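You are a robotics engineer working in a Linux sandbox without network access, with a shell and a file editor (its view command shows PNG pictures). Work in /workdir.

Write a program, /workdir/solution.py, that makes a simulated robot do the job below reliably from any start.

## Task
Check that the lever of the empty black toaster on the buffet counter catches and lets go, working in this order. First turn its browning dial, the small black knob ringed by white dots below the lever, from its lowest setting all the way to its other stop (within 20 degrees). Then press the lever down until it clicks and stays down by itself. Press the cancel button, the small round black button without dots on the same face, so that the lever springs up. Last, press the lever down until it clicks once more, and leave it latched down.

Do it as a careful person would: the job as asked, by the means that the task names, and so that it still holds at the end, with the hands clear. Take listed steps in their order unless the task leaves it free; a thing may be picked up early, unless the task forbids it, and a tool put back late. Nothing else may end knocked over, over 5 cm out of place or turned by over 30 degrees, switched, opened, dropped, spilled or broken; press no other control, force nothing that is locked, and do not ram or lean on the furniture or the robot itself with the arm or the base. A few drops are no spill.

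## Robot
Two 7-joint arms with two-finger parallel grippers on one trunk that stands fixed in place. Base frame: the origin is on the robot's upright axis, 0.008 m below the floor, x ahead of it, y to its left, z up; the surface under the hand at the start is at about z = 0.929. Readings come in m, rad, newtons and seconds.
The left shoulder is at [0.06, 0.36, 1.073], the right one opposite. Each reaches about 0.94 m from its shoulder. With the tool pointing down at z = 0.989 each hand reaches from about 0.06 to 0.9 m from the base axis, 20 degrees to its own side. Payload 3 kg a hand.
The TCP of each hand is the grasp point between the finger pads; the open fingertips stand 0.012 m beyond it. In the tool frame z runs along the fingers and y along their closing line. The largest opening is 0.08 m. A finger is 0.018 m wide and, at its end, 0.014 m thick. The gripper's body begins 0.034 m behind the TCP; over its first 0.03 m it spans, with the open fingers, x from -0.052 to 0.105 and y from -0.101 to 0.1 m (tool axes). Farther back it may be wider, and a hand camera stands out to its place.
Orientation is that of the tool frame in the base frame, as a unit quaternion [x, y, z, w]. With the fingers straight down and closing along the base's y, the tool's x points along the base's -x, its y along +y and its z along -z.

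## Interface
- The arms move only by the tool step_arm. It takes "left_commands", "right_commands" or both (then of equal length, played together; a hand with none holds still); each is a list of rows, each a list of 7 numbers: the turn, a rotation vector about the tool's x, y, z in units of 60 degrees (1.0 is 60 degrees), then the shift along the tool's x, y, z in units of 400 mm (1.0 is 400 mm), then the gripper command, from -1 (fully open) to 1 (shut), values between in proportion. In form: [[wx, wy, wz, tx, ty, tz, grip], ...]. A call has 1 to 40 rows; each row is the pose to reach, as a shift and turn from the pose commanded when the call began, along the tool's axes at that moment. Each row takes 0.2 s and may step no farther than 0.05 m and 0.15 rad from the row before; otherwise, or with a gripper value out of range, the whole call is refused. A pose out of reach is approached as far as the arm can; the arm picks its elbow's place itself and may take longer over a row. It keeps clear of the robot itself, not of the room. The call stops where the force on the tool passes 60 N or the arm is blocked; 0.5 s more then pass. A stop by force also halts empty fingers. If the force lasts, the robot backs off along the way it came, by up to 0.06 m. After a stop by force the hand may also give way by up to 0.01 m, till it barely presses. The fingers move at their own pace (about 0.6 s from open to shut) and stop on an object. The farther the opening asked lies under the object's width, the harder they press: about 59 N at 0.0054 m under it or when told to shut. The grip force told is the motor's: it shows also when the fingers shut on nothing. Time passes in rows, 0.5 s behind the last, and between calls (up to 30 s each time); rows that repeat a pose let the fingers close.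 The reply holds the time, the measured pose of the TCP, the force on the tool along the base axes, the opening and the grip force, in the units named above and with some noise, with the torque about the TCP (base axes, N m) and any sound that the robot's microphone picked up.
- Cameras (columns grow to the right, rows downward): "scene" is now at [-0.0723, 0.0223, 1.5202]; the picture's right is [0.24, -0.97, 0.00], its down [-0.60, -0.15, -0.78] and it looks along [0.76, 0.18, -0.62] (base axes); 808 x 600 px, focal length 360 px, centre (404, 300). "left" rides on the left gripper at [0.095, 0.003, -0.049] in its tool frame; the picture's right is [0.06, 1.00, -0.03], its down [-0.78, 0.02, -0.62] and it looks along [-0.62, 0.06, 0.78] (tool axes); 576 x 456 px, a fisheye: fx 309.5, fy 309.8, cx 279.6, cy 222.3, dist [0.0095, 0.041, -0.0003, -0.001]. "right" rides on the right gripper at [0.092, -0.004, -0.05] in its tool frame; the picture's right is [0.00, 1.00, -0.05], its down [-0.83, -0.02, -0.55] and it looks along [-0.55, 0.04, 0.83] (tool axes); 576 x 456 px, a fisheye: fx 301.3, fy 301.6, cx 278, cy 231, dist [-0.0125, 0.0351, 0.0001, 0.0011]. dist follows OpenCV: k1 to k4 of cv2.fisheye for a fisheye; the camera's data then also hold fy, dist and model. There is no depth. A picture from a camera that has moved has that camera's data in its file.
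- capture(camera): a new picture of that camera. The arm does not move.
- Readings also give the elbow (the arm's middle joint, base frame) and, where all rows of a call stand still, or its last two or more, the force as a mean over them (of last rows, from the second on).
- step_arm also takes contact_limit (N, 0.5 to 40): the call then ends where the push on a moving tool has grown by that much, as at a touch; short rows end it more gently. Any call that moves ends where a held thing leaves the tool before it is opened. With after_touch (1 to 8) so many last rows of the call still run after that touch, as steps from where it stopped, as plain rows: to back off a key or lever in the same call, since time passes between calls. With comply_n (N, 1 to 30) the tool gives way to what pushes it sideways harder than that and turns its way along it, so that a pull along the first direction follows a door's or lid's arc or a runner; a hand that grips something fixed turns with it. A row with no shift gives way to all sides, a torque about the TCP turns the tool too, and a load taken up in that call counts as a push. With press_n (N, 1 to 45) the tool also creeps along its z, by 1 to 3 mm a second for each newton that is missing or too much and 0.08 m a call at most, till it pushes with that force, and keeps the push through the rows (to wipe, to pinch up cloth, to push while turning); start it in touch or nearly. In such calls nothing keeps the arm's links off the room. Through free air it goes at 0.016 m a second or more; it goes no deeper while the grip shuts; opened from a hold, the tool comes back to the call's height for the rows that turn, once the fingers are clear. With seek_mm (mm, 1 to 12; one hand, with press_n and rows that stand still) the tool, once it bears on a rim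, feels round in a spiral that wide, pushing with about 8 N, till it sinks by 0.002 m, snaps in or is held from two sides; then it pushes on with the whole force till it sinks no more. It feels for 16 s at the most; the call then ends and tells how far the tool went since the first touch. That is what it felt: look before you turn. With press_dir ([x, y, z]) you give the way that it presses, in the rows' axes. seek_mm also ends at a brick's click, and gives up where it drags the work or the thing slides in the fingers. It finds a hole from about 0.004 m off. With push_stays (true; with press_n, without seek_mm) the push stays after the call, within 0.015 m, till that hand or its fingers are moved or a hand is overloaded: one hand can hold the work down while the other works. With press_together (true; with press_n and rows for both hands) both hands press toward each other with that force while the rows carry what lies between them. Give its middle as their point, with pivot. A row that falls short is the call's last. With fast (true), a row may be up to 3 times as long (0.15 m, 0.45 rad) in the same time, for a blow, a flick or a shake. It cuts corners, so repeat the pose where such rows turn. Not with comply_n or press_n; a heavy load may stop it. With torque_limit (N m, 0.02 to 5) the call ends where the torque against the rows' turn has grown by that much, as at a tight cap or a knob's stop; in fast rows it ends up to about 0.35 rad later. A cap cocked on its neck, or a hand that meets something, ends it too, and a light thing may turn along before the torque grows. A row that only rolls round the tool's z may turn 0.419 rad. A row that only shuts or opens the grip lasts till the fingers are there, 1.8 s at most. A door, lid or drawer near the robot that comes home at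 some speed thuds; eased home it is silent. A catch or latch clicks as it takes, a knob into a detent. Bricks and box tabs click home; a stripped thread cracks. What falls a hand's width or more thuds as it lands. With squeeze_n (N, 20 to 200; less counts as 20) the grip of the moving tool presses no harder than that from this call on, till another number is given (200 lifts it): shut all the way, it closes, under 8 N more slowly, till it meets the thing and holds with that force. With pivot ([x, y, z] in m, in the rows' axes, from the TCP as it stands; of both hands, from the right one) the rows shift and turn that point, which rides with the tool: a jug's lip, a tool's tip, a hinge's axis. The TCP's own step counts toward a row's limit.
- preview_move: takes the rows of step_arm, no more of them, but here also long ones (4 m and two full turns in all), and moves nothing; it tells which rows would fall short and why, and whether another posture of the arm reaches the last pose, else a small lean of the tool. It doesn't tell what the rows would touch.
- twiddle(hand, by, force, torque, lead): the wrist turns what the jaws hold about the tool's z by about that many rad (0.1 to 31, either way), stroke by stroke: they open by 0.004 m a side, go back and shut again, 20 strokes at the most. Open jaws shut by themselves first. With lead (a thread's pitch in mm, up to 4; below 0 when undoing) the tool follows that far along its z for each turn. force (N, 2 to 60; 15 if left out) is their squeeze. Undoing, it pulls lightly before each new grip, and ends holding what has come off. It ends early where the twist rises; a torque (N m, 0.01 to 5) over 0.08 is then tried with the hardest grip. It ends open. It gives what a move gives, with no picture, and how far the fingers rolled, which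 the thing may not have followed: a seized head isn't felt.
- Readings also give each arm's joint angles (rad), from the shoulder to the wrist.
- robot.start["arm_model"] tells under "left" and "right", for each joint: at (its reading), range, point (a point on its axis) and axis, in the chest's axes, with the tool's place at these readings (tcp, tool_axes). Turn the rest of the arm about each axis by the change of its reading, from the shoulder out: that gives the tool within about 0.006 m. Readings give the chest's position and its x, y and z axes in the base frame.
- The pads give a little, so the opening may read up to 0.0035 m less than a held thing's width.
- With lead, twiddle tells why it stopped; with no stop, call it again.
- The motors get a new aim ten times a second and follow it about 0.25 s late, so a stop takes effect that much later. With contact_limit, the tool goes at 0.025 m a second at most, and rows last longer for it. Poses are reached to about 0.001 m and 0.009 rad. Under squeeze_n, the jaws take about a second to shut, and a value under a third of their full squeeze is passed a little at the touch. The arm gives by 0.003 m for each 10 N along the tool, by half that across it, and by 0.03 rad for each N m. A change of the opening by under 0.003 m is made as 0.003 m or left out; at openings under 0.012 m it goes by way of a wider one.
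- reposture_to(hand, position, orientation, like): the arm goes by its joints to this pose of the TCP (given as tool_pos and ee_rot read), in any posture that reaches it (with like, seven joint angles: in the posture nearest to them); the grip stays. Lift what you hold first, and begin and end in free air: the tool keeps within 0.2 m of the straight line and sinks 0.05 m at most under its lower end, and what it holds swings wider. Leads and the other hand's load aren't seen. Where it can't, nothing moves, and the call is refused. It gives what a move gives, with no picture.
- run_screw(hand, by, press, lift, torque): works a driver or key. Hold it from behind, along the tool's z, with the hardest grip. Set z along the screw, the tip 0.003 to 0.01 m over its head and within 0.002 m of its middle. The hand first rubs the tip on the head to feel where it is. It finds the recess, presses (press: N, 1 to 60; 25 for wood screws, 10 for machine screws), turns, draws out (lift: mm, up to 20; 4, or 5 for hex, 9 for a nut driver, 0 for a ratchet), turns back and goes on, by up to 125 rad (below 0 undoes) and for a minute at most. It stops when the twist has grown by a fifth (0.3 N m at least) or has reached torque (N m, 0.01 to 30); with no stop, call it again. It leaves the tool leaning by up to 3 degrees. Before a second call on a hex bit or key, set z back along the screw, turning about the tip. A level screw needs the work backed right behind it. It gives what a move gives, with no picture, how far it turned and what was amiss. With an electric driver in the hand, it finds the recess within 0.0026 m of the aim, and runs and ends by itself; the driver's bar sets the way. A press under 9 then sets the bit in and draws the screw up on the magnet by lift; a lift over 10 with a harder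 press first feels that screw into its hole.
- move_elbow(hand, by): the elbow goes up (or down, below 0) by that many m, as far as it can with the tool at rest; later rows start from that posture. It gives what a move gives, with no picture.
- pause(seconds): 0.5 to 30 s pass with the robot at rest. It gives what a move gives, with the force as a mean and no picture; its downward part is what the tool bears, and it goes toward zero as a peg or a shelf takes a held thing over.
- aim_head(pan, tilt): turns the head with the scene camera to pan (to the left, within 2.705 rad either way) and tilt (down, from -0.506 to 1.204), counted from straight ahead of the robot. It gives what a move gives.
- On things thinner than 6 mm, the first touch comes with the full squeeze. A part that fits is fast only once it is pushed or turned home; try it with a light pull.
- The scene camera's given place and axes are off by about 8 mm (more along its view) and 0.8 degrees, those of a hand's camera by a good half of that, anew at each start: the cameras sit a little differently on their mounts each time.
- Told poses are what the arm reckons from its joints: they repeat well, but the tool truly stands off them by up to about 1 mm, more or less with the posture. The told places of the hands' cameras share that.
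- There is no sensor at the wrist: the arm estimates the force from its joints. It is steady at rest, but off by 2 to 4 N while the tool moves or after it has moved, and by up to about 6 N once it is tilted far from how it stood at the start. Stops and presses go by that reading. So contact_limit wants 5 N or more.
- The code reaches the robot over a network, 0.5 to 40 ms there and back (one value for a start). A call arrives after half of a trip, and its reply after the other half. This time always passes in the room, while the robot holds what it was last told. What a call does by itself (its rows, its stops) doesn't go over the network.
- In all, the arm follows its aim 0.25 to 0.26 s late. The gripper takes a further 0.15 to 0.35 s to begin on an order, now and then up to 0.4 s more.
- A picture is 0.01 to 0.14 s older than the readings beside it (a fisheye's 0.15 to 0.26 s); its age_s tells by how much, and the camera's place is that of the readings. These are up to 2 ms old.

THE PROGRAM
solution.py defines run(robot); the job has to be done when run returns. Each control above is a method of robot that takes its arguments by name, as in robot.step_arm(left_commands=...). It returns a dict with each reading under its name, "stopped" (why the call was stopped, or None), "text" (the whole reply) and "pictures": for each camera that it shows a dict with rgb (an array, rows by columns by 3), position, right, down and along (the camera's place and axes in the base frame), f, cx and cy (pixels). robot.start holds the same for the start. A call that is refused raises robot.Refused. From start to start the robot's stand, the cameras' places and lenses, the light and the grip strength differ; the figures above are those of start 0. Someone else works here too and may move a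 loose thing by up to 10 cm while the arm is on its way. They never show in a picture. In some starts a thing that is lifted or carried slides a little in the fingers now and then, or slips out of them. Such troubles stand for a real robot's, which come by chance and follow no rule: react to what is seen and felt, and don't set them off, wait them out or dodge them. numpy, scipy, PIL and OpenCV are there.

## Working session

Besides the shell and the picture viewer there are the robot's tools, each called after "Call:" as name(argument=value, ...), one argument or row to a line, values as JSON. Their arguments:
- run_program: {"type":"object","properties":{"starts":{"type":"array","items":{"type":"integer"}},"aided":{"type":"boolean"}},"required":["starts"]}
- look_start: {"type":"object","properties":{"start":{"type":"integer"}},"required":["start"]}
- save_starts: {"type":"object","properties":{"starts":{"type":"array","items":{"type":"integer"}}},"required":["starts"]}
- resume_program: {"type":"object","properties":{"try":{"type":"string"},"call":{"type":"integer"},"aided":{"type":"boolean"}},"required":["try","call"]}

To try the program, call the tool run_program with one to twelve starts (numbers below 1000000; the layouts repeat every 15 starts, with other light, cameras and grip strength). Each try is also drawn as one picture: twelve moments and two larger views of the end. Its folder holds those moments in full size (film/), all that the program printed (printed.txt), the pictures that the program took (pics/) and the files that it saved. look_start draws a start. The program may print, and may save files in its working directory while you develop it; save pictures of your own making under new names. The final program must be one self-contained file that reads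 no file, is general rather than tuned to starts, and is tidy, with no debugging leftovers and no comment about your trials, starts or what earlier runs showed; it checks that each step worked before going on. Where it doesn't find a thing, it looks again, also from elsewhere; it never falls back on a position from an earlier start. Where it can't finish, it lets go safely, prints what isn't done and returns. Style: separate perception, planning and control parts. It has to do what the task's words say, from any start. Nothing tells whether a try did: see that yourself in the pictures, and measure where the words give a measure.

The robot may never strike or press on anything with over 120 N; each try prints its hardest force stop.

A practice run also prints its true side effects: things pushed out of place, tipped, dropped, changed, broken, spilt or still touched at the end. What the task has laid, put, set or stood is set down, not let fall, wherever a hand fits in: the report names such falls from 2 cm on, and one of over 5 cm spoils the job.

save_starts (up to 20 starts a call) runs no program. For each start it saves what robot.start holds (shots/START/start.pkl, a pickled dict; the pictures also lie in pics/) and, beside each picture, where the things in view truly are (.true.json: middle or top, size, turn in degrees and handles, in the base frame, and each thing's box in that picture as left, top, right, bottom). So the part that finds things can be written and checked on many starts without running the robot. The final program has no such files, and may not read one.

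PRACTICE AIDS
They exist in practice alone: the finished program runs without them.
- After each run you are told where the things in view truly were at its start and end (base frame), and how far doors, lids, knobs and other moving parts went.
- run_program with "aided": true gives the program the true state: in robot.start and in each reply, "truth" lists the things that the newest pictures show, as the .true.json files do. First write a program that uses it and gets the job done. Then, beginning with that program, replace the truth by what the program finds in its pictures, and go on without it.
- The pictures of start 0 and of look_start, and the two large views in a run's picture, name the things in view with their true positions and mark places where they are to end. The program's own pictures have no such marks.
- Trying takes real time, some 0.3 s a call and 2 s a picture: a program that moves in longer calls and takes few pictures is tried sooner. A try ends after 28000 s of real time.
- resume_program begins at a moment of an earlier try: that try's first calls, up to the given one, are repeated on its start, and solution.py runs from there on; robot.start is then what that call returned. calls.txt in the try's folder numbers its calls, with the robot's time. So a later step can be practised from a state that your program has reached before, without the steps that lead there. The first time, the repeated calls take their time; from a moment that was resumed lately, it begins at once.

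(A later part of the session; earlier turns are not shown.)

```bash
cd /workdir && cat solution.py | head -420
```

```text
"""Test a toaster: dial to its far stop, latch the lever, cancel, latch again.

The file has four parts: shapes, perception, planning and control.
Lengths are in metres and angles in radians unless a name says degrees.
"""
from contextlib import ExitStack, suppress
from dataclasses import dataclass, replace
from itertools import islice, product

import cv2
import numpy as np
from scipy.ndimage import map_coordinates
from scipy.optimize import least_squares
from scipy.spatial.transform import Rotation

DEG = np.pi / 180
X, Y, Z = np.eye(3)


class Unfinished(Exception):
    """A step could not be done; the message says why."""


class NotSeen(Unfinished):
    """The toaster doesn't show where it is looked for."""


class OutOfReach(Unfinished):
    """The working arm has no free way to where it is needed."""


# =============================================================================
# Shapes
# =============================================================================

def turn(axis, angle):
    """Rotation matrix about a unit axis."""
    return cv2.Rodrigues(np.asarray(axis, float) * angle)[0]


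def rotvec(matrix):
    return Rotation.from_matrix(matrix).as_rotvec()


@dataclass(frozen=True)
class Place:
    """Where a thing stands on the counter. Its x runs into it, y to the left, z up."""
    x: float
    y: float
    z: float
    yaw: float
    scale: float = 1.0

    @property
    def origin(self):
        return np.array([self.x, self.y, self.z])

    @property
    def axes(self):
        return turn(Z, self.yaw)

    def world(self, local):
        return self.origin + self.scale * np.asarray(local) @ self.axes.T

    def local(self, world):
        return (np.asarray(world) - self.origin) @ self.axes / self.scale

    def pose(self, local):
        """A hand's pose in the base frame, from one in this thing's axes."""
        return Pose(self.world(local.position), self.axes @ local.axes)


@dataclass(frozen=True, eq=False)
class Pose:
    """Position and axes of a hand's TCP."""
    position: np.ndarray
    axes: np.ndarray

    def world(self, local):
        return self.position + np.asarray(local) @ self.axes.T

    def shifted(self, shift):
        return Pose(self.position + shift, self.axes)

    def turned(self, axis, angle, about):
        rotation = turn(axis, angle)
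        return Pose(about + rotation @ (self.position - about), rotation @ self.axes)

    def steps_to(self, goal, step, turn_step):
        """Evenly spaced poses on the straight way to the goal, the goal included."""
        shift, twist = goal.position - self.position, rotvec(goal.axes @ self.axes.T)
        count = int(max(np.linalg.norm(shift) / step, np.linalg.norm(twist) / turn_step)) + 1
        return [Pose(self.position + part * shift, turn(twist, part) @ self.axes)
                for part in np.arange(1, count + 1) / count]


ROUGH_COUNTER_Z = 0.923

# The toaster, counted from the foot of the middle of its control face.
TOASTER_SIZE = np.array([0.27, 0.17, 0.19])
TOASTER_CORNER = 0.045
FRONT_RIM = np.array([0.038, 0.0, 0.19])
PLATE_CENTRE = np.array([0.135, 0.0, 0.1918])
PLATE_HALF = (0.091, 0.052)
SLOT_HALF_LENGTH, SLOT_INNER, SLOT_OUTER = 0.082, 0.013, 0.043
DIAL = np.array([0.0, -0.03, 0.038])
DIAL_DIAMETER = 0.0228
DIAL_RANGE = 250 * DEG
NUMERAL_RADIUS = 0.0225
NUMERAL_ANGLES = np.array([0, 50, 100, 250]) * DEG  # those that the knob doesn't hide from above
POINTER_PROUD = 0.0115
CANCEL = np.array([-0.0038, 0.03, 0.038])
CANCEL_TRAVEL = 0.002
LEVER_TOP = np.array([-0.012, 0.0, 0.163])
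LEVER_SIZE = np.array([0.019, 0.032, 0.010])
LEVER_TRAVEL = 0.076


def on_dial(angle, radius, proud=0.0):
    """Toaster points round the dial; the angle runs clockwise from the top."""
    angle, radius = np.broadcast_arrays(angle, radius)
    return DIAL + np.stack([np.full(angle.shape, -proud), -radius * np.sin(angle), radius * np.cos(angle)], -1)


@dataclass(frozen=True)
class Neighbour:
    """A thing beside the toaster: the lines by which it is found and the boxes to keep out of."""
    name: str
    lines: np.ndarray
    boxes: tuple
    yaw_range: float
    scale_range: float


def outline(*chains):
    return np.array([pair for chain in chains for pair in zip(chain, chain[1:])], float)


def microwave_shape():
    """Counted from the foot of its front left corner."""
    depth, width, top, bottom, door = 0.385, -0.5, 0.291, 0.01, 0.03
    lines = outline(
        [(0, -0.3, bottom), (0, 0, bottom), (0, 0, top), (0, -0.3, top)],
        [(0, 0, top), (depth, 0, top), (depth, 0, 0.15)],
        [(0, 0, bottom), (0.2, 0, bottom)],
        [(door, 0, bottom), (door, 0, top), (door, -0.2, top)],
        [(0, 0, 0.061), (0, -0.3, 0.061)],
        [(0, -0.042, 0.061), (0, -0.042, 0.249)],
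        [(0, 0, 0.249), (0, -0.3, 0.249)])
    boxes = (((0, width, 0), (depth, 0, top)),
             ((0.02, width, top), (depth, 0.015, top + 0.06)),  # what may lie on it
             ((0.05, width, top), (depth, -0.2, top + 0.24)),
             ((-0.055, width, 0), (0, -0.33, top)))  # its handle and dial
    return Neighbour("microwave", lines, boxes, 20 * DEG, 0.02)


def rack_shape():
    """Counted from the middle of its foot."""
    a, b, rail, knee, top = 0.118, 0.083, 0.135, 0.217, 0.223
    sides = [chain for y in (-b, b) for chain in (
        [(a, y, 0), (-a, y, 0), (-a, y, rail), (0.005, y, knee), (a, y, top), (a, y, 0)],
        [(-a, y, rail), (a, y, rail)])]
    bars = [[(x, -b, z), (x, b, z)] for x, z in ((-a, 0.002), (-a, rail), (a, rail), (a, top))]
    a, b = a + 0.004, b + 0.004
    boxes = (((-a, -b, 0), (a, b, 0.165)), ((-0.08, -b, 0), (a, b, 0.195)), ((-0.04, -b, 0), (a, b, 0.228)),
             ((-0.1, b, 0), (a, 0.4, 0.15)))  # the last is for the bins beside it
    return Neighbour("wire rack", outline(*sides, *bars), boxes, 60 * DEG, 0.13)


MICROWAVE, RACK = microwave_shape(), rack_shape()
# Where things may stand as long as they have not been looked at, counted from the toaster's foot.
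UNSEEN = Neighbour("unseen", outline(), (((-0.17, -1, 0), (1, 1, 0.3)), ((-0.12, -1, 0), (1, -0.3, 0.53))), 0, 0)


# =============================================================================
# Perception
# =============================================================================

class View:
    """A picture with its camera. The mount error is a shift and a turn in the camera's axes."""

    def __init__(self, picture, mount_error=np.zeros(6)):
        self.picture = picture
        u, _, vt = np.linalg.svd(np.column_stack([picture[k] for k in ("right", "down", "along")]))
        self.position = np.asarray(picture["position"]) + u @ vt @ mount_error[:3]
        self.axes = u @ vt @ turn(mount_error[3:], 1.0)
        self.focal = np.array([picture["f"], picture.get("fy", picture["f"])])
        self.centre = np.array([picture["cx"], picture["cy"]])
        self.fisheye = picture.get("dist")

    def grey(self, blur=0.6):
        grey = cv2.cvtColor(np.asarray(self.picture["rgb"], np.uint8), cv2.COLOR_RGB2GRAY)
        return cv2.GaussianBlur(grey.astype(np.float32), (0, 0), blur)

    def project(self, points):
        ray = (np.asarray(points) - self.position) @ self.axes
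        if self.fisheye is None:
            return ray[..., :2] / np.maximum(ray[..., 2:], 1e-3) * self.focal + self.centre
        across = np.hypot(ray[..., 0], ray[..., 1]) + 1e-12
        angle = np.arctan2(across, ray[..., 2])
        bent = angle * np.polyval([*self.fisheye[::-1], 1.0], angle ** 2)
        return ray[..., :2] * (bent / across)[..., None] * self.focal + self.centre

    def sample(self, image, points):
        """The image's values at a 2-D array of points in the room; 0 outside the picture."""
        pixels = self.project(points).astype(np.float32)
        return cv2.remap(image, pixels[..., 0], pixels[..., 1], cv2.INTER_LINEAR)

    def sees(self, points):
        return self.holds(self.project(points))

    def holds(self, pixels, border=6):
        size = np.array(self.picture["rgb"].shape[1::-1])
        inside = np.all((pixels > border) & (pixels < size - border), axis=-1)
        if self.fisheye is not None:
            inside &= np.linalg.norm(pixels - self.centre, axis=-1) < 0.54 * size[0] - border
        return inside


def plane_grid(origin, row_axis, rows, column_axis, columns):
    return origin + rows[:, None, None] * row_axis + columns[None, :, None] * column_axis


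def plate_pattern(yaw, cell):
    """Brightness and mask of the toaster's top from above: a bright plate with two dark slots."""
    ticks = np.arange(-45, 46) * cell
    along, across, _ = np.abs(plane_grid(np.zeros(3), X, ticks, Y, ticks) @ turn(Z, yaw)).transpose(2, 0, 1)
    pattern = np.where((along < PLATE_HALF[0]) & (across < PLATE_HALF[1]), 1.0, 0.3)
    pattern[(along < SLOT_HALF_LENGTH) & (across > SLOT_INNER) & (across < SLOT_OUTER)] = 0.0
    mask = (along < PLATE_HALF[0] + 0.015) & (across < PLATE_HALF[1] + 0.015)
    return cv2.GaussianBlur(pattern.astype(np.float32), (0, 0), 0.7), mask.astype(np.float32)


def find_toaster(view, counter_z, near=(0.8, 0.0), reach=(0.5, 0.9), height_errors=(0.0,)):
    """The toaster's rough place from its slotted top, or None."""
    cell = 0.003
    xs, ys = (np.arange(c - r, c + r, cell) for c, r in zip(near, reach))
    tops = [view.sample(view.grey(), plane_grid((counter_z + PLATE_CENTRE[2] + error) * Z, X, xs, Y, ys))
            for error in height_errors]
    best_match, best = 0.68, None
    for yaw, top in product(np.arange(-88, 90, 4) * DEG, tops):
        pattern, mask = plate_pattern(yaw, cell)
        count = mask.sum()
        pattern = (pattern - (pattern * mask).sum() / count) * mask
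        spread = cv2.filter2D(top * top, -1, mask) - cv2.filter2D(top, -1, mask) ** 2 / count
        match = cv2.filter2D(top, -1, pattern / np.linalg.norm(pattern)) / np.sqrt(np.abs(spread) + 50 * count)
        row, column = np.unravel_index(match.argmax(), match.shape)
        if match[row, column] > best_match:
            x, y, _ = np.array([xs[row], ys[column], 0.0]) - turn(Z, yaw) @ PLATE_CENTRE
            best_match, best = match[row, column], Place(x, y, counter_z, yaw)
    return best


def peak_offset(values):
    """Index of the largest value, refined by a parabola; None at the ends."""
    i = int(values.argmax())
    if not 0 < i < len(values) - 1:
        return None
    before, at, after = values[i - 1:i + 2]
    return i + 0.5 * (before - after) / (before - 2 * at + after - 1e-9)


def plate_sightings(view, place, search):
    """Edges of the top plate, each as (toaster point, pixel, weighted direction in the picture)."""
    edges = [((x, side * y, 0), side * sign * Y, X)
             for x in (-0.06, -0.03, 0, 0.03, 0.06) for side in (-1, 1)
             for y, sign in ((SLOT_INNER, -1), (SLOT_OUTER, 1), (PLATE_HALF[1], -1))]
    edges += [((side * PLATE_HALF[0], y, 0), -side * X, Y) for side in (-1, 1) for y in (-0.03, 0, 0.03)]
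    if view.position[2] < place.z + PLATE_CENTRE[2] + 0.1:
        return []
    grey, step, found = view.grey(), 0.0004, []
    offsets = np.arange(-search, search, step)
    for point, to_bright, along in edges:
        point = PLATE_CENTRE + point
        strip = place.world(plane_grid(point, to_bright, offsets, along, np.linspace(-0.012, 0.012, 13)))
        slope = np.gradient(cv2.GaussianBlur(view.sample(grey, strip), (0, 0), 1.5).mean(axis=1))
        index = peak_offset(slope)
        if index is not None and slope.max() > 1.5 and view.sees(strip).all():
            seen = point + (offsets[0] + index * step) * to_bright
            pixel, further = view.project(place.world([seen, seen + 0.002 * along]))
            du, dv = (further - pixel) / np.linalg.norm(further - pixel)
            found.append((point, pixel, np.array([dv, -du]) / 1.5))
    return found


def white_marks(view, place):
    """An image in which marks of the numerals' size stand out, and its pixels per metre there."""
    scale = view.focal[0] / np.linalg.norm(place.world(DIAL) - view.position)
    blur = max(0.8, 0.0013 * scale)
    return view.grey(blur) - view.grey(2.5 * blur), scale


def numerals_in_sight(lens):
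    """The numerals that show from a point in the toaster's axes, and which of them the lever can't hide."""
    points = on_dial(NUMERAL_ANGLES, NUMERAL_RADIUS, 0.0003)
    sight = lens - points
    beside_knob = points - sight * POINTER_PROUD / sight[:, :1] - DIAL
    shown = (np.hypot(*beside_knob[:, 1:].T) > 0.0155) & (-sight[:, 0] > 0.35 * np.linalg.norm(sight, axis=1))
    rays = points[:, None] + np.linspace(0, 1, 100)[:, None] * sight[:, None]
    lowered_tab = LEVER_TOP - (LEVER_TRAVEL + LEVER_SIZE[2] / 2) * Z
    sure = ~np.all(np.abs(rays - lowered_tab) < LEVER_SIZE / 2 + 0.003, axis=2).any(axis=1)
    return points[shown], sure[shown]


def numeral_sightings(view, place, search):
    """The white numerals round the dial, in the same form as the plate's edges."""
    points, sure = numerals_in_sight(place.local(view.position))
    if sure.sum() < 2 or not view.sees(place.world(points)).all():
        return []
    marks, scale = white_marks(view, place)
    reach = int(search * scale) + 2
    tried = view.project(place.world(points)) + np.array(list(product(range(-reach, reach + 1), repeat=2)))[:, None]
    strength = map_coordinates(cv2.dilate(marks, np.ones((3, 3))) + marks, tried.T[::-1], order=1).T / 2
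    best = np.sqrt(np.maximum(strength, 0)).sum(axis=1).argmax()
    seen = strength[best] > max(5, 0.35 * np.median(strength[best]))
    if seen.sum() < 3 or not seen[sure].all():
        return []
    ticks = np.linspace(-1, 1, 21) * max(2.0, 0.003 * scale)
    window = np.array(list(product(ticks, repeat=2)))
    found = []
    for point, pixel in zip(points[seen], tried[best, seen]):
        for _ in range(3):
            values = map_coordinates(marks, (pixel + window).T[::-1], order=1)
            weights = np.maximum(values - 0.5 * values.max(), 1e-9)
            pixel = pixel + weights @ window / weights.sum()
        found += [(point, pixel, direction / (0.15 + 0.00015 * scale)) for direction in np.eye(2)]
    return found


class ToasterTracker:
    """Fits the toaster's place and the mount error of one hand's camera to what that camera sees."""

    def __init__(self, guess):
        self.values = self.prior = np.array([guess.x, guess.y, guess.z, guess.yaw, 0, 0, 0, 0, 0, 0])
        self.covariance = np.diag(np.square([0.03, 0.03, 0.007, 0.1, 0.003, 0.003, 0.004, 0.008, 0.008, 0.008]))
        self.prior_covariance = self.covariance
        self.looks = []

    @property
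    def place(self):
        return Place(*self.values[:4])

    def view(self, picture):
        return View(picture, self.values[4:])

    def expect(self, place, doubt):
        """The toaster may have moved; it should now be within about `doubt` of this place."""
        self.values = self.prior = np.array([place.x, place.y, self.values[2], place.yaw, *self.values[4:]])
        self.covariance = self.covariance + np.diag(np.square([doubt, doubt, 0, 5 * doubt, 0, 0, 0, 0, 0, 0]))
        self.prior_covariance = self.covariance
        self.looks = []

    def add(self, picture, search):
        """Take in a picture if it shows the toaster within about `search` of where it is expected."""
        before = self.values, self.covariance
        plate, numerals = plate_sightings, numeral_sightings
        for finders in ((plate, numerals), (numerals, plate), (numerals,)):
            self.looks.append(None)
            for used, reach in ((finders[:1], search), (finders, search), (finders, 0.004)):
                found = {find: find(self.view(picture), self.place, reach) for find in used}
                self.looks[-1] = (picture, sum(found.values(), []))
                self._solve()
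            if self._agrees(picture, found.get(plate, []), found[numerals]):
                return True
            self.looks.pop()
            self.values, self.covariance = before
        return False

    def _agrees(self, picture, plate, numerals):
        if plate and np.median(np.abs(self._misfit(picture, plate, self.values))) > 0.8:
            return False
        return np.abs(self._misfit(picture, numerals, self.values)).max() < 5 if numerals else len(plate) >= 24

    @staticmethod
    def _misfit(picture, sightings, values):
        points, pixels, directions = map(np.array, zip(*sightings))
        expected = View(picture, values[4:]).project(Place(*values[:4]).world(points))
        return np.sum((expected - pixels) * directions, axis=1)

    def _solve(self):
        weights = np.linalg.inv(np.linalg.cholesky(self.prior_covariance))

        def misfits(values):
            seen = [np.arcsinh(self._misfit(*look, values)) for look in self.looks if look[1]]
            return np.concatenate([weights @ (values - self.prior), *seen])

        fit = least_squares(misfits, self.values, x_scale=0.003, max_nfev=30, ftol=1e-5)
        self.values, self.covariance = fit.x, np.linalg.inv(fit.jac.T @ fit.jac)


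def track_toaster(picture, near):
    """A new tracker, begun from a picture of the toaster's top somewhere near a place; None if it doesn't show."""
    found = find_toaster(View(picture), near.z, near.world(PLATE_CENTRE)[:2], (0.3, 0.3))
    tracker = found and ToasterTracker(found)
    return tracker if tracker and tracker.add(picture, 0.012) else None


def dial_angle(view, place):
    """How far the knob's white pointer stands clockwise of the lowest setting."""
    angles, radii = np.arange(-20, 271, 1)[:, None] * DEG, np.linspace(0.0045, 0.0095, 6)
    grey = view.grey()
    on, before, after = (view.sample(grey, place.world(on_dial(angles + aside / radii, radii, POINTER_PROUD)))
                         for aside in (0, -0.003, 0.003))
    ridge = np.sort(on - np.maximum(before, after), axis=1)[:, :4].mean(axis=1)
    return float(angles[ridge.argmax(), 0])


def lever_is_down(view, place):
    """Whether the outline of the lever's tab shows better at the bottom of its way than at the top."""
    depth, width, height = LEVER_SIZE * (0.5, 0.5, 1)
    grey = np.log(view.grey(0.8) + 12)
    across = np.arange(-6, 7) * 0.0005
    edges = [((-depth, 0, 0), Z, Y, width), ((-depth, 0, -height), Z, Y, width), ((depth, 0, 0), Z, Y, width),
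             ((0, width, 0), Y, X, depth), ((0, -width, 0), Y, X, depth)]

    def outline_strength(top):
        strips = [plane_grid(top + middle, normal, across, along, np.linspace(-0.8, 0.8, 15) * half)
                  for middle, normal, along, half in edges]
        steps = [np.median(np.diff(view.sample(grey, place.world(strip)), axis=0), axis=1) for strip in strips]
        return np.sqrt(np.abs(steps).max(axis=1)).sum()
```

```bash
cd /workdir && cat runs/043_start119/printed.txt; echo; cat runs/043_start126/printed.txt; ls runs/043_start126/pics | grep png; sed -n 135,215p runs/043_start119/calls.txt | cut -c1-200
```

```text
Done: the dial is at its stop, and the lever latched, let go and latched again.

Done: the dial is at its stop, and the lever latched, let go and latched again.
000_left.png
000_right.png
000_scene.png
007_scene.png
017_right.png
020_right.png
025_right.png
033_right.png
037_right.png
042_right.png
046_right.png
050_right.png
054_right.png
073_right.png
127_right.png
131_right.png
142_right.png
145_right.png
157_right.png
161_right.png
172_right.png
135 257.3 s step_arm
136 259.0 s step_arm
137 260.5 s step_arm
138 261.5 s step_arm
139 262.4 s step_arm
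140 263.4 s step_arm
141 264.3 s step_arm
142 265.4 s step_arm
143 266.9 s reposture_to
144 270.4 s step_arm
145 271.5 s pause
146 271.5 s capture
147 272.5 s reposture_to
148 273.5 s pause
149 273.5 s capture
150 276.4 s reposture_to
151 277.4 s pause
152 277.4 s capture
153 279.6 s reposture_to
154 281.2 s reposture_to
155 282.7 s reposture_to
156 284.6 s step_arm
157 287.1 s step_arm
158 287.9 s step_arm
159 289.5 s step_arm
160 291.1 s step_arm
161 292.7 s step_arm
162 294.3 s step_arm
163 295.1 s step_arm
164 297.0 s step_arm
165 298.4 s step_arm
166 300.4 s reposture_to
167 302.4 s reposture_to
168 303.5 s pause
169 303.5 s capture
170 305.4 s reposture_to
171 307.0 s reposture_to
172 309.7 s step_arm
173 311.5 s step_arm
174 315.7 s step_arm
175 316.6 s step_arm
176 317.9 s step_arm
177 319.7 s reposture_to
178 321.2 s reposture_to
179 322.8 s reposture_to
180 323.9 s step_arm
181 324.9 s pause
182 325.0 s capture
183 326.2 s reposture_to
184 327.9 s reposture_to
185 329.6 s reposture_to
186 331.0 s reposture_to
```

```bash
cd /workdir && sed -n 420,860p solution.py
```

```text
        return np.sqrt(np.abs(steps).max(axis=1)).sum()

    return outline_strength(LEVER_TOP - LEVER_TRAVEL * Z) > outline_strength(LEVER_TOP)


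def line_evidence(view, blur):
    """For twelve directions in the picture: how much each pixel looks like part of such a line."""
    shade = np.log(view.grey(0.8) + 12)
    du, dv = (cv2.Sobel(shade, cv2.CV_32F, *order, scale=1 / 8) for order in ((1, 0), (0, 1)))
    layers = []
    for angle in np.arange(12) * np.pi / 12:
        along = cv2.getGaborKernel((17, 17), 4.0, angle, 1e6, 8.0, 0)
        step = np.abs(cv2.filter2D(dv * np.cos(angle) - du * np.sin(angle), -1, along / along.sum()))
        step = (step / (step + 0.025)).astype(np.float32)
        layers.append(cv2.GaussianBlur(step, (0, 0), blur) - cv2.GaussianBlur(step, (0, 0), 3 * blur + 4))
    return np.array(layers)


def find_neighbour(views, shape, counter_z, centre, reach):
    """Search for the place where the shape's lines lie on lines in all views. Gives place and score."""
    counts = np.ceil(np.linalg.norm(shape.lines[:, 1] - shape.lines[:, 0], axis=1) / 0.04).astype(int)
    points = np.array([a + (b - a) * (i + 0.5) / n for (a, b), n in zip(shape.lines, counts) for i in range(n)])
    points = np.stack([points, points + 0.02 * np.repeat(shape.lines[:, 1] - shape.lines[:, 0], counts, axis=0)])

    def scores(tries, evidence):
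        x, y, yaw, scale = tries.T[..., None, None]
        u, v, w = np.moveaxis(points, -1, 0)
        world = np.stack([x + scale * (u * np.cos(yaw) - v * np.sin(yaw)),
                          y + scale * (u * np.sin(yaw) + v * np.cos(yaw)), counter_z + scale * w], -1)
        total = 0
        for view, layers in zip(views, evidence):
            pixel, further = np.moveaxis(view.project(world), 1, 0)
            direction = np.rint(np.arctan2(*(further - pixel).T[::-1]).T * 12 / np.pi).astype(int) % 12
            column, row = np.moveaxis(np.rint(pixel).astype(int) % layers.shape[:0:-1], -1, 0)
            total = total + (layers[direction, row, column] * view.holds(pixel)).mean(axis=1)
        return total / len(views)

    random = np.random.default_rng(0)
    middle, span = np.array([*centre, 0, 1]), np.array([*reach, shape.yaw_range, shape.scale_range])
    tries = middle + span * random.uniform(-1, 1, (24000, 4))
    stages = (5, 400, 1), (3, 200, 0.7), (2, 100, 0.5), (1.5, 30, 0.3), (1, 10, 0.15), (1, 5, 0.07), (1, 1, 0)
    for blur, keep, scatter in stages:
        evidence = [line_evidence(view, blur) for view in views]
        marks = np.concatenate([scores(part, evidence) for part in np.array_split(tries, len(tries) // 500)])
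        best = tries[np.argsort(-marks)[:keep]]
        noise = scatter * random.normal(size=(3000, 4)) * (0.01, 0.01, 3 * DEG, 0.03)
        tries = np.vstack([best, np.clip(np.resize(best, noise.shape) + noise, middle - span, middle + span)])
    x, y, yaw, scale = best[0]
    return Place(x, y, counter_z, yaw, scale), marks.max()


def find_neighbours(views, toaster):
    """The things to the right and the left of the toaster, as (shape, place), as far as they are there."""
    found = [(shape, *find_neighbour(views, shape, toaster.z, toaster.origin[:2] + offset, (0.18, 0.2)))
             for shape, offset in ((MICROWAVE, (-0.07, -0.22)), (RACK, (0, 0.28)))]
    return tuple((shape, place) for shape, place, score in found if score > 0.04)



# =============================================================================
# Planning
# =============================================================================

UPPER_TIP, LOWER_TIP = np.array([0.009, 0.0, 0.012]), np.array([-0.009, 0.0, 0.012])  # edges of the fingertips
TIP_CORNERS = np.array([edge + side * 0.012 * Y for edge in (UPPER_TIP, LOWER_TIP) for side in (-1, 1)])
WIDEST, CLEAR_OPENING = 0.08, 0.034
STROKE = 30 * DEG  # the hand can roll this far round the dial between counter and lever
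AMPLE_GAP = 0.02
SWIVEL_CENTRE = np.array([0.26, 0.0, 0.0])  # a toaster that is led by its front turns about here


def beads(*capsules):
    """Rows of x, y, z and radius of spheres that fill the capsules (end, end, radius)."""
    return np.vstack([np.linspace([*a, radius], [*b, radius], 2 + int(np.linalg.norm(np.subtract(a, b)) / radius))
                      for a, b, radius in capsules])


def carried(spheres, position, axes):
    """The spheres in each of a stack of frames."""
    centres = position[..., None, :] + spheres[:, :3] @ np.swapaxes(axes, -1, -2)
    return np.concatenate([centres, np.broadcast_to(spheres[:, 3:], centres[..., :1].shape)], -1)


def box_distance(points, low, high):
    beyond = np.maximum(np.subtract(low, points), np.subtract(points, high))
    return np.linalg.norm(np.maximum(beyond, 0), axis=-1) + np.minimum(beyond.max(axis=-1), 0)


@dataclass(frozen=True)
class Room:
    """What the arm has to keep clear of."""
    toaster: Place
    neighbours: tuple = ()  # as (shape, place)
    other_arm: tuple = ()  # as spheres

    def gap_to_neighbours(self, spheres):
        gaps = [box_distance(local, *box) * place.scale - spheres[..., 3]
                for shape, place in self.neighbours for local in [place.local(spheres[..., :3])] for box in shape.boxes]
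        gaps += [np.linalg.norm(spheres[..., :3] - other[:3], axis=-1) - spheres[..., 3] - other[3]
                 for other in self.other_arm]
        return np.min([np.ones(spheres.shape[:-1]), *gaps], axis=(0, -1)) - 0.006

    def gap_to_work(self, spheres):
        """The gap to the counter, the toaster and the lever anywhere on its way."""
        local = self.toaster.local(spheres[..., :3])
        length, width, height = TOASTER_SIZE
        inner = width / 2 - TOASTER_CORNER
        beside = box_distance(local[..., :2], (TOASTER_CORNER, -inner), (length - TOASTER_CORNER, inner))
        body = np.maximum(beside - TOASTER_CORNER, local[..., 2] - height)
        half = LEVER_SIZE * (0.5, 0.5, 0)
        lever = box_distance(local, LEVER_TOP - half - (LEVER_TRAVEL + LEVER_SIZE[2]) * Z, LEVER_TOP + half)
        return (np.minimum.reduce([body, lever, local[..., 2]]) - spheres[..., 3]).min(axis=-1)

    def gap(self, spheres):
        return np.minimum(self.gap_to_neighbours(spheres), self.gap_to_work(spheres))


class ArmModel:
    """Kinematics and bulk of one arm. The methods take stacks of postures."""

    def __init__(self, start, side):
        model, chest = start["arm_model"][side], np.array(start["chest position"])
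        self.reference = np.array(model["at"])
        self.low, self.high = np.array(model["range"]).T
        self.points = chest + model["point"]
        self.axes = model["axis"] / np.linalg.norm(model["axis"], axis=1, keepdims=True)
        self.tool = Pose(chest + model["tcp"], Rotation.from_matrix(np.transpose(model["tool_axes"])).as_matrix())
        told = Pose(np.array(start[side + "_tool_pos"]), Rotation.from_quat(start[side + "_ee_rot"]).as_matrix())
        self.lens = (start["pictures"][side]["position"] - told.position) @ told.axes
        out, camera = (1 if side == "left" else -1), self.lens - 0.015 * Z
        self.fingers = beads(*(((0, y, 0.002), (0, 1.4 * y, -0.04), 0.014) for y in (-0.022, 0, 0.022)))
        self.hand = beads(
            *(((x, -0.092, -0.047), (x, 0.092, -0.047), 0.011) for x in (-0.007, 0.007)),
            *(((0, y, -0.06), (0, y, -0.09), 0.019) for y in (-0.084, 0.084)),
            ((0, -0.06, -0.078), (0, 0.06, -0.078), 0.029),
            ((-0.043, -0.01, -0.05), (-0.043, 0.01, -0.05), 0.011),
            ((-0.038, 0, -0.055), (-0.025, 0, -0.1), 0.014),
            (camera, (0.03, 0, -0.1), 0.02),
            ((0, 0, -0.14), (0, 0, -0.25), 0.052),
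            ((0.04, 0.04 * out, -0.12), (0.07, 0.07 * out, -0.12), 0.029))
        shoulder, elbow, wrist = self.points[[1, 3, 4]]
        back = self.axes[4] * np.sign((elbow - wrist) @ self.axes[4])
        bulge = wrist - 0.075 * out * self.axes[5]
        self.links = {
            2: beads(((shoulder + self.points[2]) / 2, self.points[2], 0.08),
                     (elbow - 0.06 * self.axes[3], elbow + 0.06 * self.axes[3], 0.08)),
            4: beads((wrist + 0.38 * back, wrist + 0.2 * back, 0.07), (wrist + 0.2 * back, bulge, 0.062)),
            5: beads((wrist, self.tool.world((0, 0, -0.207)), 0.06))}

    def frames(self, postures):
        """For each link, the shift and the turn that take it from the reference to each posture."""
        turns = Rotation.from_rotvec(((postures - self.reference)[..., None] * self.axes).reshape(-1, 3)).as_matrix()
        shift, rotation, frames = np.zeros(3), np.eye(3), []
        for point, own in zip(self.points, turns.reshape(-1, 7, 3, 3).swapaxes(0, 1)):
            shift, rotation = shift + rotation @ point - rotation @ own @ point, rotation @ own
            frames.append((shift, rotation))
        return frames

    def tool_frames(self, frames):
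        shift, rotation = frames[-1]
        return shift + rotation @ self.tool.position, rotation @ self.tool.axes

    def pose(self, posture):
        position, axes = self.tool_frames(self.frames(posture[None]))
        return Pose(position[0], axes[0])

    def bulk(self, postures, with_hand):
        frames = self.frames(postures)
        parts = [carried(spheres, *frames[link]) for link, spheres in self.links.items()]
        if with_hand:
            parts.append(carried(np.vstack([self.hand, self.fingers]), *self.tool_frames(frames)))
        return np.concatenate(parts, axis=1)

    def solve(self, pose, postures, rounds):
        """Move the postures as little as will reach the pose. Gives them and which of them got there."""
        for _ in range(rounds):
            frames = self.frames(postures)
            position, axes = self.tool_frames(frames)
            miss = np.hstack([pose.position - position, 0.3 * rotvec(pose.axes @ axes.swapaxes(1, 2))])
            points = np.stack([shift + rotation @ point for (shift, rotation), point in zip(frames, self.points)], 1)
            spins = np.stack([rotation @ axis for (_, rotation), axis in zip(frames, self.axes)], 1)
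            effect = np.concatenate([np.cross(spins, position[:, None] - points), 0.3 * spins], axis=2)
            damped = effect.swapaxes(1, 2) @ effect + 2e-4 * np.eye(6)
            change = (effect @ np.linalg.solve(damped, miss[..., None]))[..., 0]
            change /= np.maximum(1, np.abs(change).max(axis=1, keepdims=True) / 0.4)
            postures = np.clip(postures + change, self.low + 0.06, self.high - 0.06)
        return postures, np.linalg.norm(miss, axis=1) < 0.001

    def slack(self, postures):
        """How far the joints are from their limits; 0 with the elbow low or in front of the trunk."""
        shift, rotation = self.frames(postures)[2]
        elbow, shoulder = shift + rotation @ self.points[3], self.points[1]
        free = (elbow[:, 2] > shoulder[2]) & (elbow[:, 1] / shoulder[1] + np.maximum(elbow[:, 0], 0) > 0.5)
        return np.minimum(postures - self.low, self.high - postures).min(axis=1) * free


def aimed(tool_point, target, yaw, pitch, roll=0.0):
    """The pose that puts a point of the tool on a target. At zero angles it points ahead, camera on top."""
    axes = turn(Z, yaw) @ turn(Y, pitch) @ np.column_stack([Z, -Y, X]) @ turn(Z, roll)
    return Pose(target - axes @ tool_point, axes)


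def backed_off(pose):
    return pose.shifted(-0.032 * pose.axes[:, 2])


@dataclass(frozen=True)
class Way:
    """One way to work on the toaster: the hand's poses in the toaster's axes, from free air to free air."""
    poses: tuple
    opening: float = 0.0
    cost: float = 0.0  # what speaks against it, as metres of clearance
    led_to: tuple = ()  # if the hand leads the toaster: where that stands at each of the poses

    def relative_poses(self):
        """The poses in the axes of the toaster as it stands at the time."""
        return [Pose(place.local(pose.position), place.axes.T @ pose.axes)
                for pose, place in zip(self.poses, self.led_to)] or self.poses


def dial_ways():
    """Pinch the knob from the front: approach, both ends of a stroke, way out."""
    ways = []
    for flatter in (0, 1.5, 3, 4):  # for a camera that sits far forward on its bracket
        grasp = aimed(UPPER_TIP, DIAL + (-0.002, 0, 0.009), 0, (20.5 - flatter) * DEG)
        first, last = (grasp.turned(X, angle, DIAL) for angle in (-STROKE / 2, STROKE / 2))
        ways.append(Way((backed_off(grasp), first, last, backed_off(grasp)), CLEAR_OPENING, 0.003 * flatter))
    return ways


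def lever_ways():
    """Push the tab with the shut fingers: approach, above it, bottom of its way, lifted off, way out."""
    attitudes = [*product((0, -15, 15, -30, 30), [12], (0, -25, 25)), *product(range(-60, 61, 15), [24], (-90, 90))]
    ways = []
    for skew, pitch, roll in np.array(attitudes) * DEG:
        corners = aimed(np.zeros(3), np.zeros(3), skew, pitch, roll).world(TIP_CORNERS)
        lowest = corners[corners[:, 2] < corners[:, 2].min() + 1e-4].mean(axis=0)
        target = (-0.004 - corners[:, 0].max(), -lowest[1], LEVER_TOP[2] - lowest[2])
        top = aimed(np.zeros(3), np.array(target), skew, pitch, roll)
        above, bottom, lifted = (top.shifted(rise * Z) for rise in (0.012, -LEVER_TRAVEL, 0.015 - LEVER_TRAVEL))
        ways.append(Way((backed_off(above), above, bottom, lifted, backed_off(lifted)),
                        0.0, 0.01 * abs(skew) + 0.008 * abs(roll)))
    return ways


def cancel_ways():
    """Poke the button with the shut fingers, or with one finger of the open hand: approach, touch, way out."""
    ways = []
    for opening, skew in ((0, 0), (0, 5), (0, -5), (0, 10), (0, -10), (WIDEST, 0), (WIDEST, 5)):
        aside = opening / 2 + 0.007 if opening else 0.0
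        touch = aimed(UPPER_TIP - aside * Y, CANCEL + 0.003 * Z, skew * DEG, 22.3 * DEG)
        ways.append(Way((backed_off(touch), touch, backed_off(touch)), opening, 0.0005 * abs(skew) + 0.1 * aside))
    return ways


def steadying_ways():
    """Bear on the toaster's top, ahead of the slots, with the shut fingers: above it, on it."""
    attitudes = [*product((35, 55, 75), [0]), (75, 180)]
    ways = []
    for skew, (pitch, roll) in product(range(-90, 91, 15), attitudes):
        spot = FRONT_RIM - 0.035 * np.sin(skew * DEG) * Y
        touch = aimed(UPPER_TIP if roll else LOWER_TIP, spot, skew * DEG, pitch * DEG, roll * DEG)
        ways.append(Way((touch.shifted(0.04 * Z), touch)))
    return ways


DIAL_WAYS, LEVER_WAYS, CANCEL_WAYS, STEADYING_WAYS = dial_ways(), lever_ways(), cancel_ways(), steadying_ways()


def survey_ways(toaster, side):
    """Look down from above all that may stand on the counter: from the left (1), the right (-1) or between."""
    ways = []
    for part, back in product((1, 0.6, 0.2), (0.2, 0.24)):
        aside = part * side
        position = np.array([-back, 0.12 * aside, 0.4 - 0.06 * abs(side)])
        pose = aimed(np.zeros(3), position, -0.5 * aside, 72 * DEG, np.pi)
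        ways.append(Way((pose.turned(Z, -toaster.yaw, np.zeros(3)),), 0.0, 0.02 * (1 - part) + 0.1 * back))
    return ways


def sides_by_preference(start, toaster):
    """The right wrist bulges away from the microwave, but is cramped if the toaster is far off or much turned."""
    x, y, _ = toaster.origin - ArmModel(start, "right").points[1]
    handy = np.hypot(x, y) < 0.765 and 8 * DEG < np.arctan2(y, x) - toaster.yaw < 70 * DEG
    return ("right", "left") if handy else ("left", "right")


def led(place, angle, pull):
    """The places that the toaster passes as its front is swung round and drawn forward."""
    places = [place]
    for _ in range(4):
        yaw = places[-1].yaw + angle / 4
        x, y, _ = places[-1].world(SWIVEL_CENTRE - pull / 8 * X) - turn(Z, yaw) @ (SWIVEL_CENTRE + pull / 8 * X)
        places.append(replace(place, x=x, y=y, yaw=yaw))
    return places


def shifted_through(place, angle, pull):
    """The places that the toaster passes as it is led and then, if the pull is below zero, pushed back."""
    places = led(place, angle, max(pull, 0))
    return places + led(places[-1], 0, pull)[1:] if pull < 0 else places


def leading_ways(angle, pull):
    """Pinch the lever's tab and lead the toaster on its rear feet: approach, grasp, path, set down, way out."""
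    places = led(Place(0, 0, 0, 0), angle, pull)
    for skew, roll, pitch in product(np.arange(-70, 71, 5) * DEG, (-90 * DEG, 90 * DEG), (3 * DEG, 12 * DEG)):
        slant = max(skew, skew - angle, key=abs)
        tab = np.array([-0.019, -0.013 * np.sin(slant) * abs(np.sin(slant)), LEVER_TOP[2] - LEVER_SIZE[2] / 2])
        held = [aimed(np.zeros(3), place.world(tab), skew, pitch, roll) for place in places]
        path = [pose.shifted(0.006 * Z) for pose in held]
        yield Way((backed_off(held[0]), held[0], *path, held[-1], backed_off(held[-1])), CLEAR_OPENING,
                  0.008 * abs(skew - angle / 2) + 0.03 * pitch, (*places[:1] * 2, *places, *places[-1:] * 2))


def pushing_ways(distance):
    """Push the toaster back, low on its face where it can't tip: approach, near, touch, end, way out."""
    first, last = Place(0, 0, 0, 0), Place(distance, 0, 0, 0)
    for skew, roll in product(np.array([0, -12, 12, -24, 24]) * DEG, np.array([0, -25, 25, -50, 50]) * DEG):
        pitch = 15 * DEG + 0.18 * abs(roll)  # lifts the low end of the hand off the counter
        corners = aimed(np.zeros(3), np.zeros(3), skew, pitch, roll).world(TIP_CORNERS)
        x, y, _ = corners[corners[:, 0] > corners[:, 0].max() - 1e-4].mean(axis=0)
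        touch = aimed(np.zeros(3), np.array([-x, -y, 0.062 + 0.008 * roll ** 2]), skew, pitch, roll)
        rising = X + 0.1 * Z  # so that the fingers don't bear down on it
        near, end = touch.shifted(-0.005 * rising), touch.shifted((distance + 0.003) * rising)
        yield Way((backed_off(near), near, touch, end, backed_off(end)), 0.0,
                  0.03 * abs(skew) + 0.012 * abs(roll), (first, first, first, last, last))


def departure(place, home):
    """How far the toaster is out of place; 1 is as much as it may end with."""
    middle = TOASTER_SIZE[0] / 2 * X
    shift = np.linalg.norm((place.world(middle) - home.world(middle))[:2])
    return max(shift / 0.05, abs(place.yaw - home.yaw) / (30 * DEG))


class Planner:
    """Chooses places, poses and postures for one arm."""

    def __init__(self, arm):
        self.arm = arm
        self.random = np.random.default_rng(0)

    def ranked(self, room, ways):
        """The ways for which the hand has room, as (drawback, way), best first."""
        def hand_at(poses):
            poses = [room.toaster.pose(pose) for pose in poses]
            return carried(self.arm.hand, np.array([p.position for p in poses]), np.array([p.axes for p in poses]))

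        rated = []
        for way in ways:
            gap = room.gap_to_neighbours(hand_at(way.poses)).min()
            if gap > -0.006 and room.gap_to_work(hand_at(way.relative_poses())).min() > -0.001:
                rated.append((way.cost + max(0, AMPLE_GAP - gap) ** 2 / 0.015, way))
        return sorted(rated, key=lambda pair: pair[0])

    def shift(self, room, home, tasks, farthest):
        """Angle and pull that leave room for the tasks and the toaster near home; None if there are none.

        A pull below zero is a push that follows the swing.
        """
        options = []
        for angle, pull in product(np.arange(-44, 45, 2) * DEG, np.arange(-13, 14) * 0.01):
            end = shifted_through(room.toaster, angle, pull)[-1]
            moves, away = int(angle != 0 or pull > 0) + int(pull < 0), departure(end, home)
            fussy = pull < 0 < abs(angle) < 7 * DEG  # so small a swing can wait till after the push
            off_the_wall = end.world(SWIVEL_CENTRE)[0] < home.world(SWIVEL_CENTRE)[0] - 0.005
            if not moves:
                options.append((20 * max(0, away - farthest) ** 3, angle, pull))
            elif off_the_wall and not fussy:
                effort = 0.005 * moves + 0.015 * away + 0.005 * (away > 0.75)
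                options.append((effort + 20 * max(0, away + 0.12 - farthest) ** 3, angle, pull))
        best_cost, best = np.inf, None
        for cost, angle, pull in sorted(options):
            for drawback in self._shift_drawbacks(room, angle, pull, tasks):
                cost += drawback
                if cost >= best_cost:
                    break
            else:
                best_cost, best = cost, (angle, pull)
        return best

    def _shift_drawbacks(self, room, angle, pull, tasks):
        """What speaks against a shift, piece by piece, the quickest to tell first."""
        yield 0
        places = shifted_through(room.toaster, angle, pull)
        jobs = [(replace(room, toaster=places[-1]), ways) for ways in tasks]
        if angle or pull:
            corners = np.array([(x, y, 0.1) for x in np.linspace(0.045, 0.225, 7) for y in (-0.04, 0.04)])
            body = np.array([(*point, TOASTER_CORNER) for place in places[1:] for point in place.world(corners)])
            yield 4 * max(0, -room.gap_to_neighbours(body))
        if angle or pull > 0:
            jobs.append((room, leading_ways(angle, max(pull, 0))))
        if pull < 0:
            jobs.append((replace(room, toaster=led(room.toaster, angle, 0)[-1]), pushing_ways(-pull)))
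        chosen = []
        for where, ways in jobs:
            rated = self.ranked(where, ways)
            yield min((drawback - 0.7 * way.cost for drawback, way in rated), default=np.inf)
            chosen.append((where, [way for _, way in rated[:3]]))
        for where, ways in chosen:
            costs = [cost for way in ways for cost, _ in self._postures(where, way, self.arm.reference, 0)]
            yield min(costs, default=0.2)

    def viewpoints(self, room, roll, wanted_distance):
        """Ways to hold the camera on the control face, with nothing in between and room for the hand."""
        ways = []
        for distance, skew, pitch in product((0.18, 0.23, 0.28, 0.33), np.arange(-50, 51, 10) * DEG, (0, 12, 25)):
            sight = self.arm.lens + distance * np.array([-0.5, 0, 0.87])
            local = aimed(sight, np.array([0, -0.015, 0.085]), skew - 0.5 * np.sin(roll), pitch * DEG, roll)
            pose, lens = room.toaster.pose(local), local.world(self.arm.lens)
            hand = carried(np.vstack([self.arm.hand, self.arm.fingers]), pose.position, pose.axes)
            ray = beads((*room.toaster.world([DIAL, lens]), 0.01))
            squareness = -lens[0] / np.linalg.norm(lens - DIAL)
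            _, sure = numerals_in_sight(lens)
            if squareness > 0.45 and len(sure) >= 3 and room.gap(hand) > 0.025 and room.gap_to_neighbours(ray) > 0:
                slant = abs(skew) + 1 - squareness
                cost = 0.1 * abs(distance - wanted_distance) + 0.01 * slant + 0.002 * (4 - sure.sum())
                ways.append(Way((local,), CLEAR_OPENING, cost))
        return ways

    def approaches(self, room, posture, ways):
        """Pairs of a way and a route of postures to its beginning, best first."""
        options = []
        for count, (drawback, way) in enumerate(self.ranked(room, ways)):
            if count >= 12 and len(options) >= 12:
                break
            options += [(drawback + cost, way, first) for cost, first in self._postures(room, way, posture)]
        for cost, way, first in sorted(options, key=lambda option: option[0]):
            route = self._route(room, posture, first)
            if route:
                yield way, route

    def _postures(self, room, way, posture, laziness=1):
        """The best postures from which the arm can follow a way, with costs; lazily, near the given one."""
        arm, poses = self.arm, [room.toaster.pose(pose) for pose in way.poses]
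        seeds = np.vstack([posture, posture + self.random.normal(0, 0.5, (24, 7)),
                           self.random.uniform(arm.low, arm.high, (48, 7))])
        firsts, good = arm.solve(poses[0], seeds, 30)
        postures, travel = firsts, laziness * np.linalg.norm(firsts - posture, axis=1)
        gap, slack = room.gap(arm.bulk(firsts, False)), arm.slack(firsts)
```

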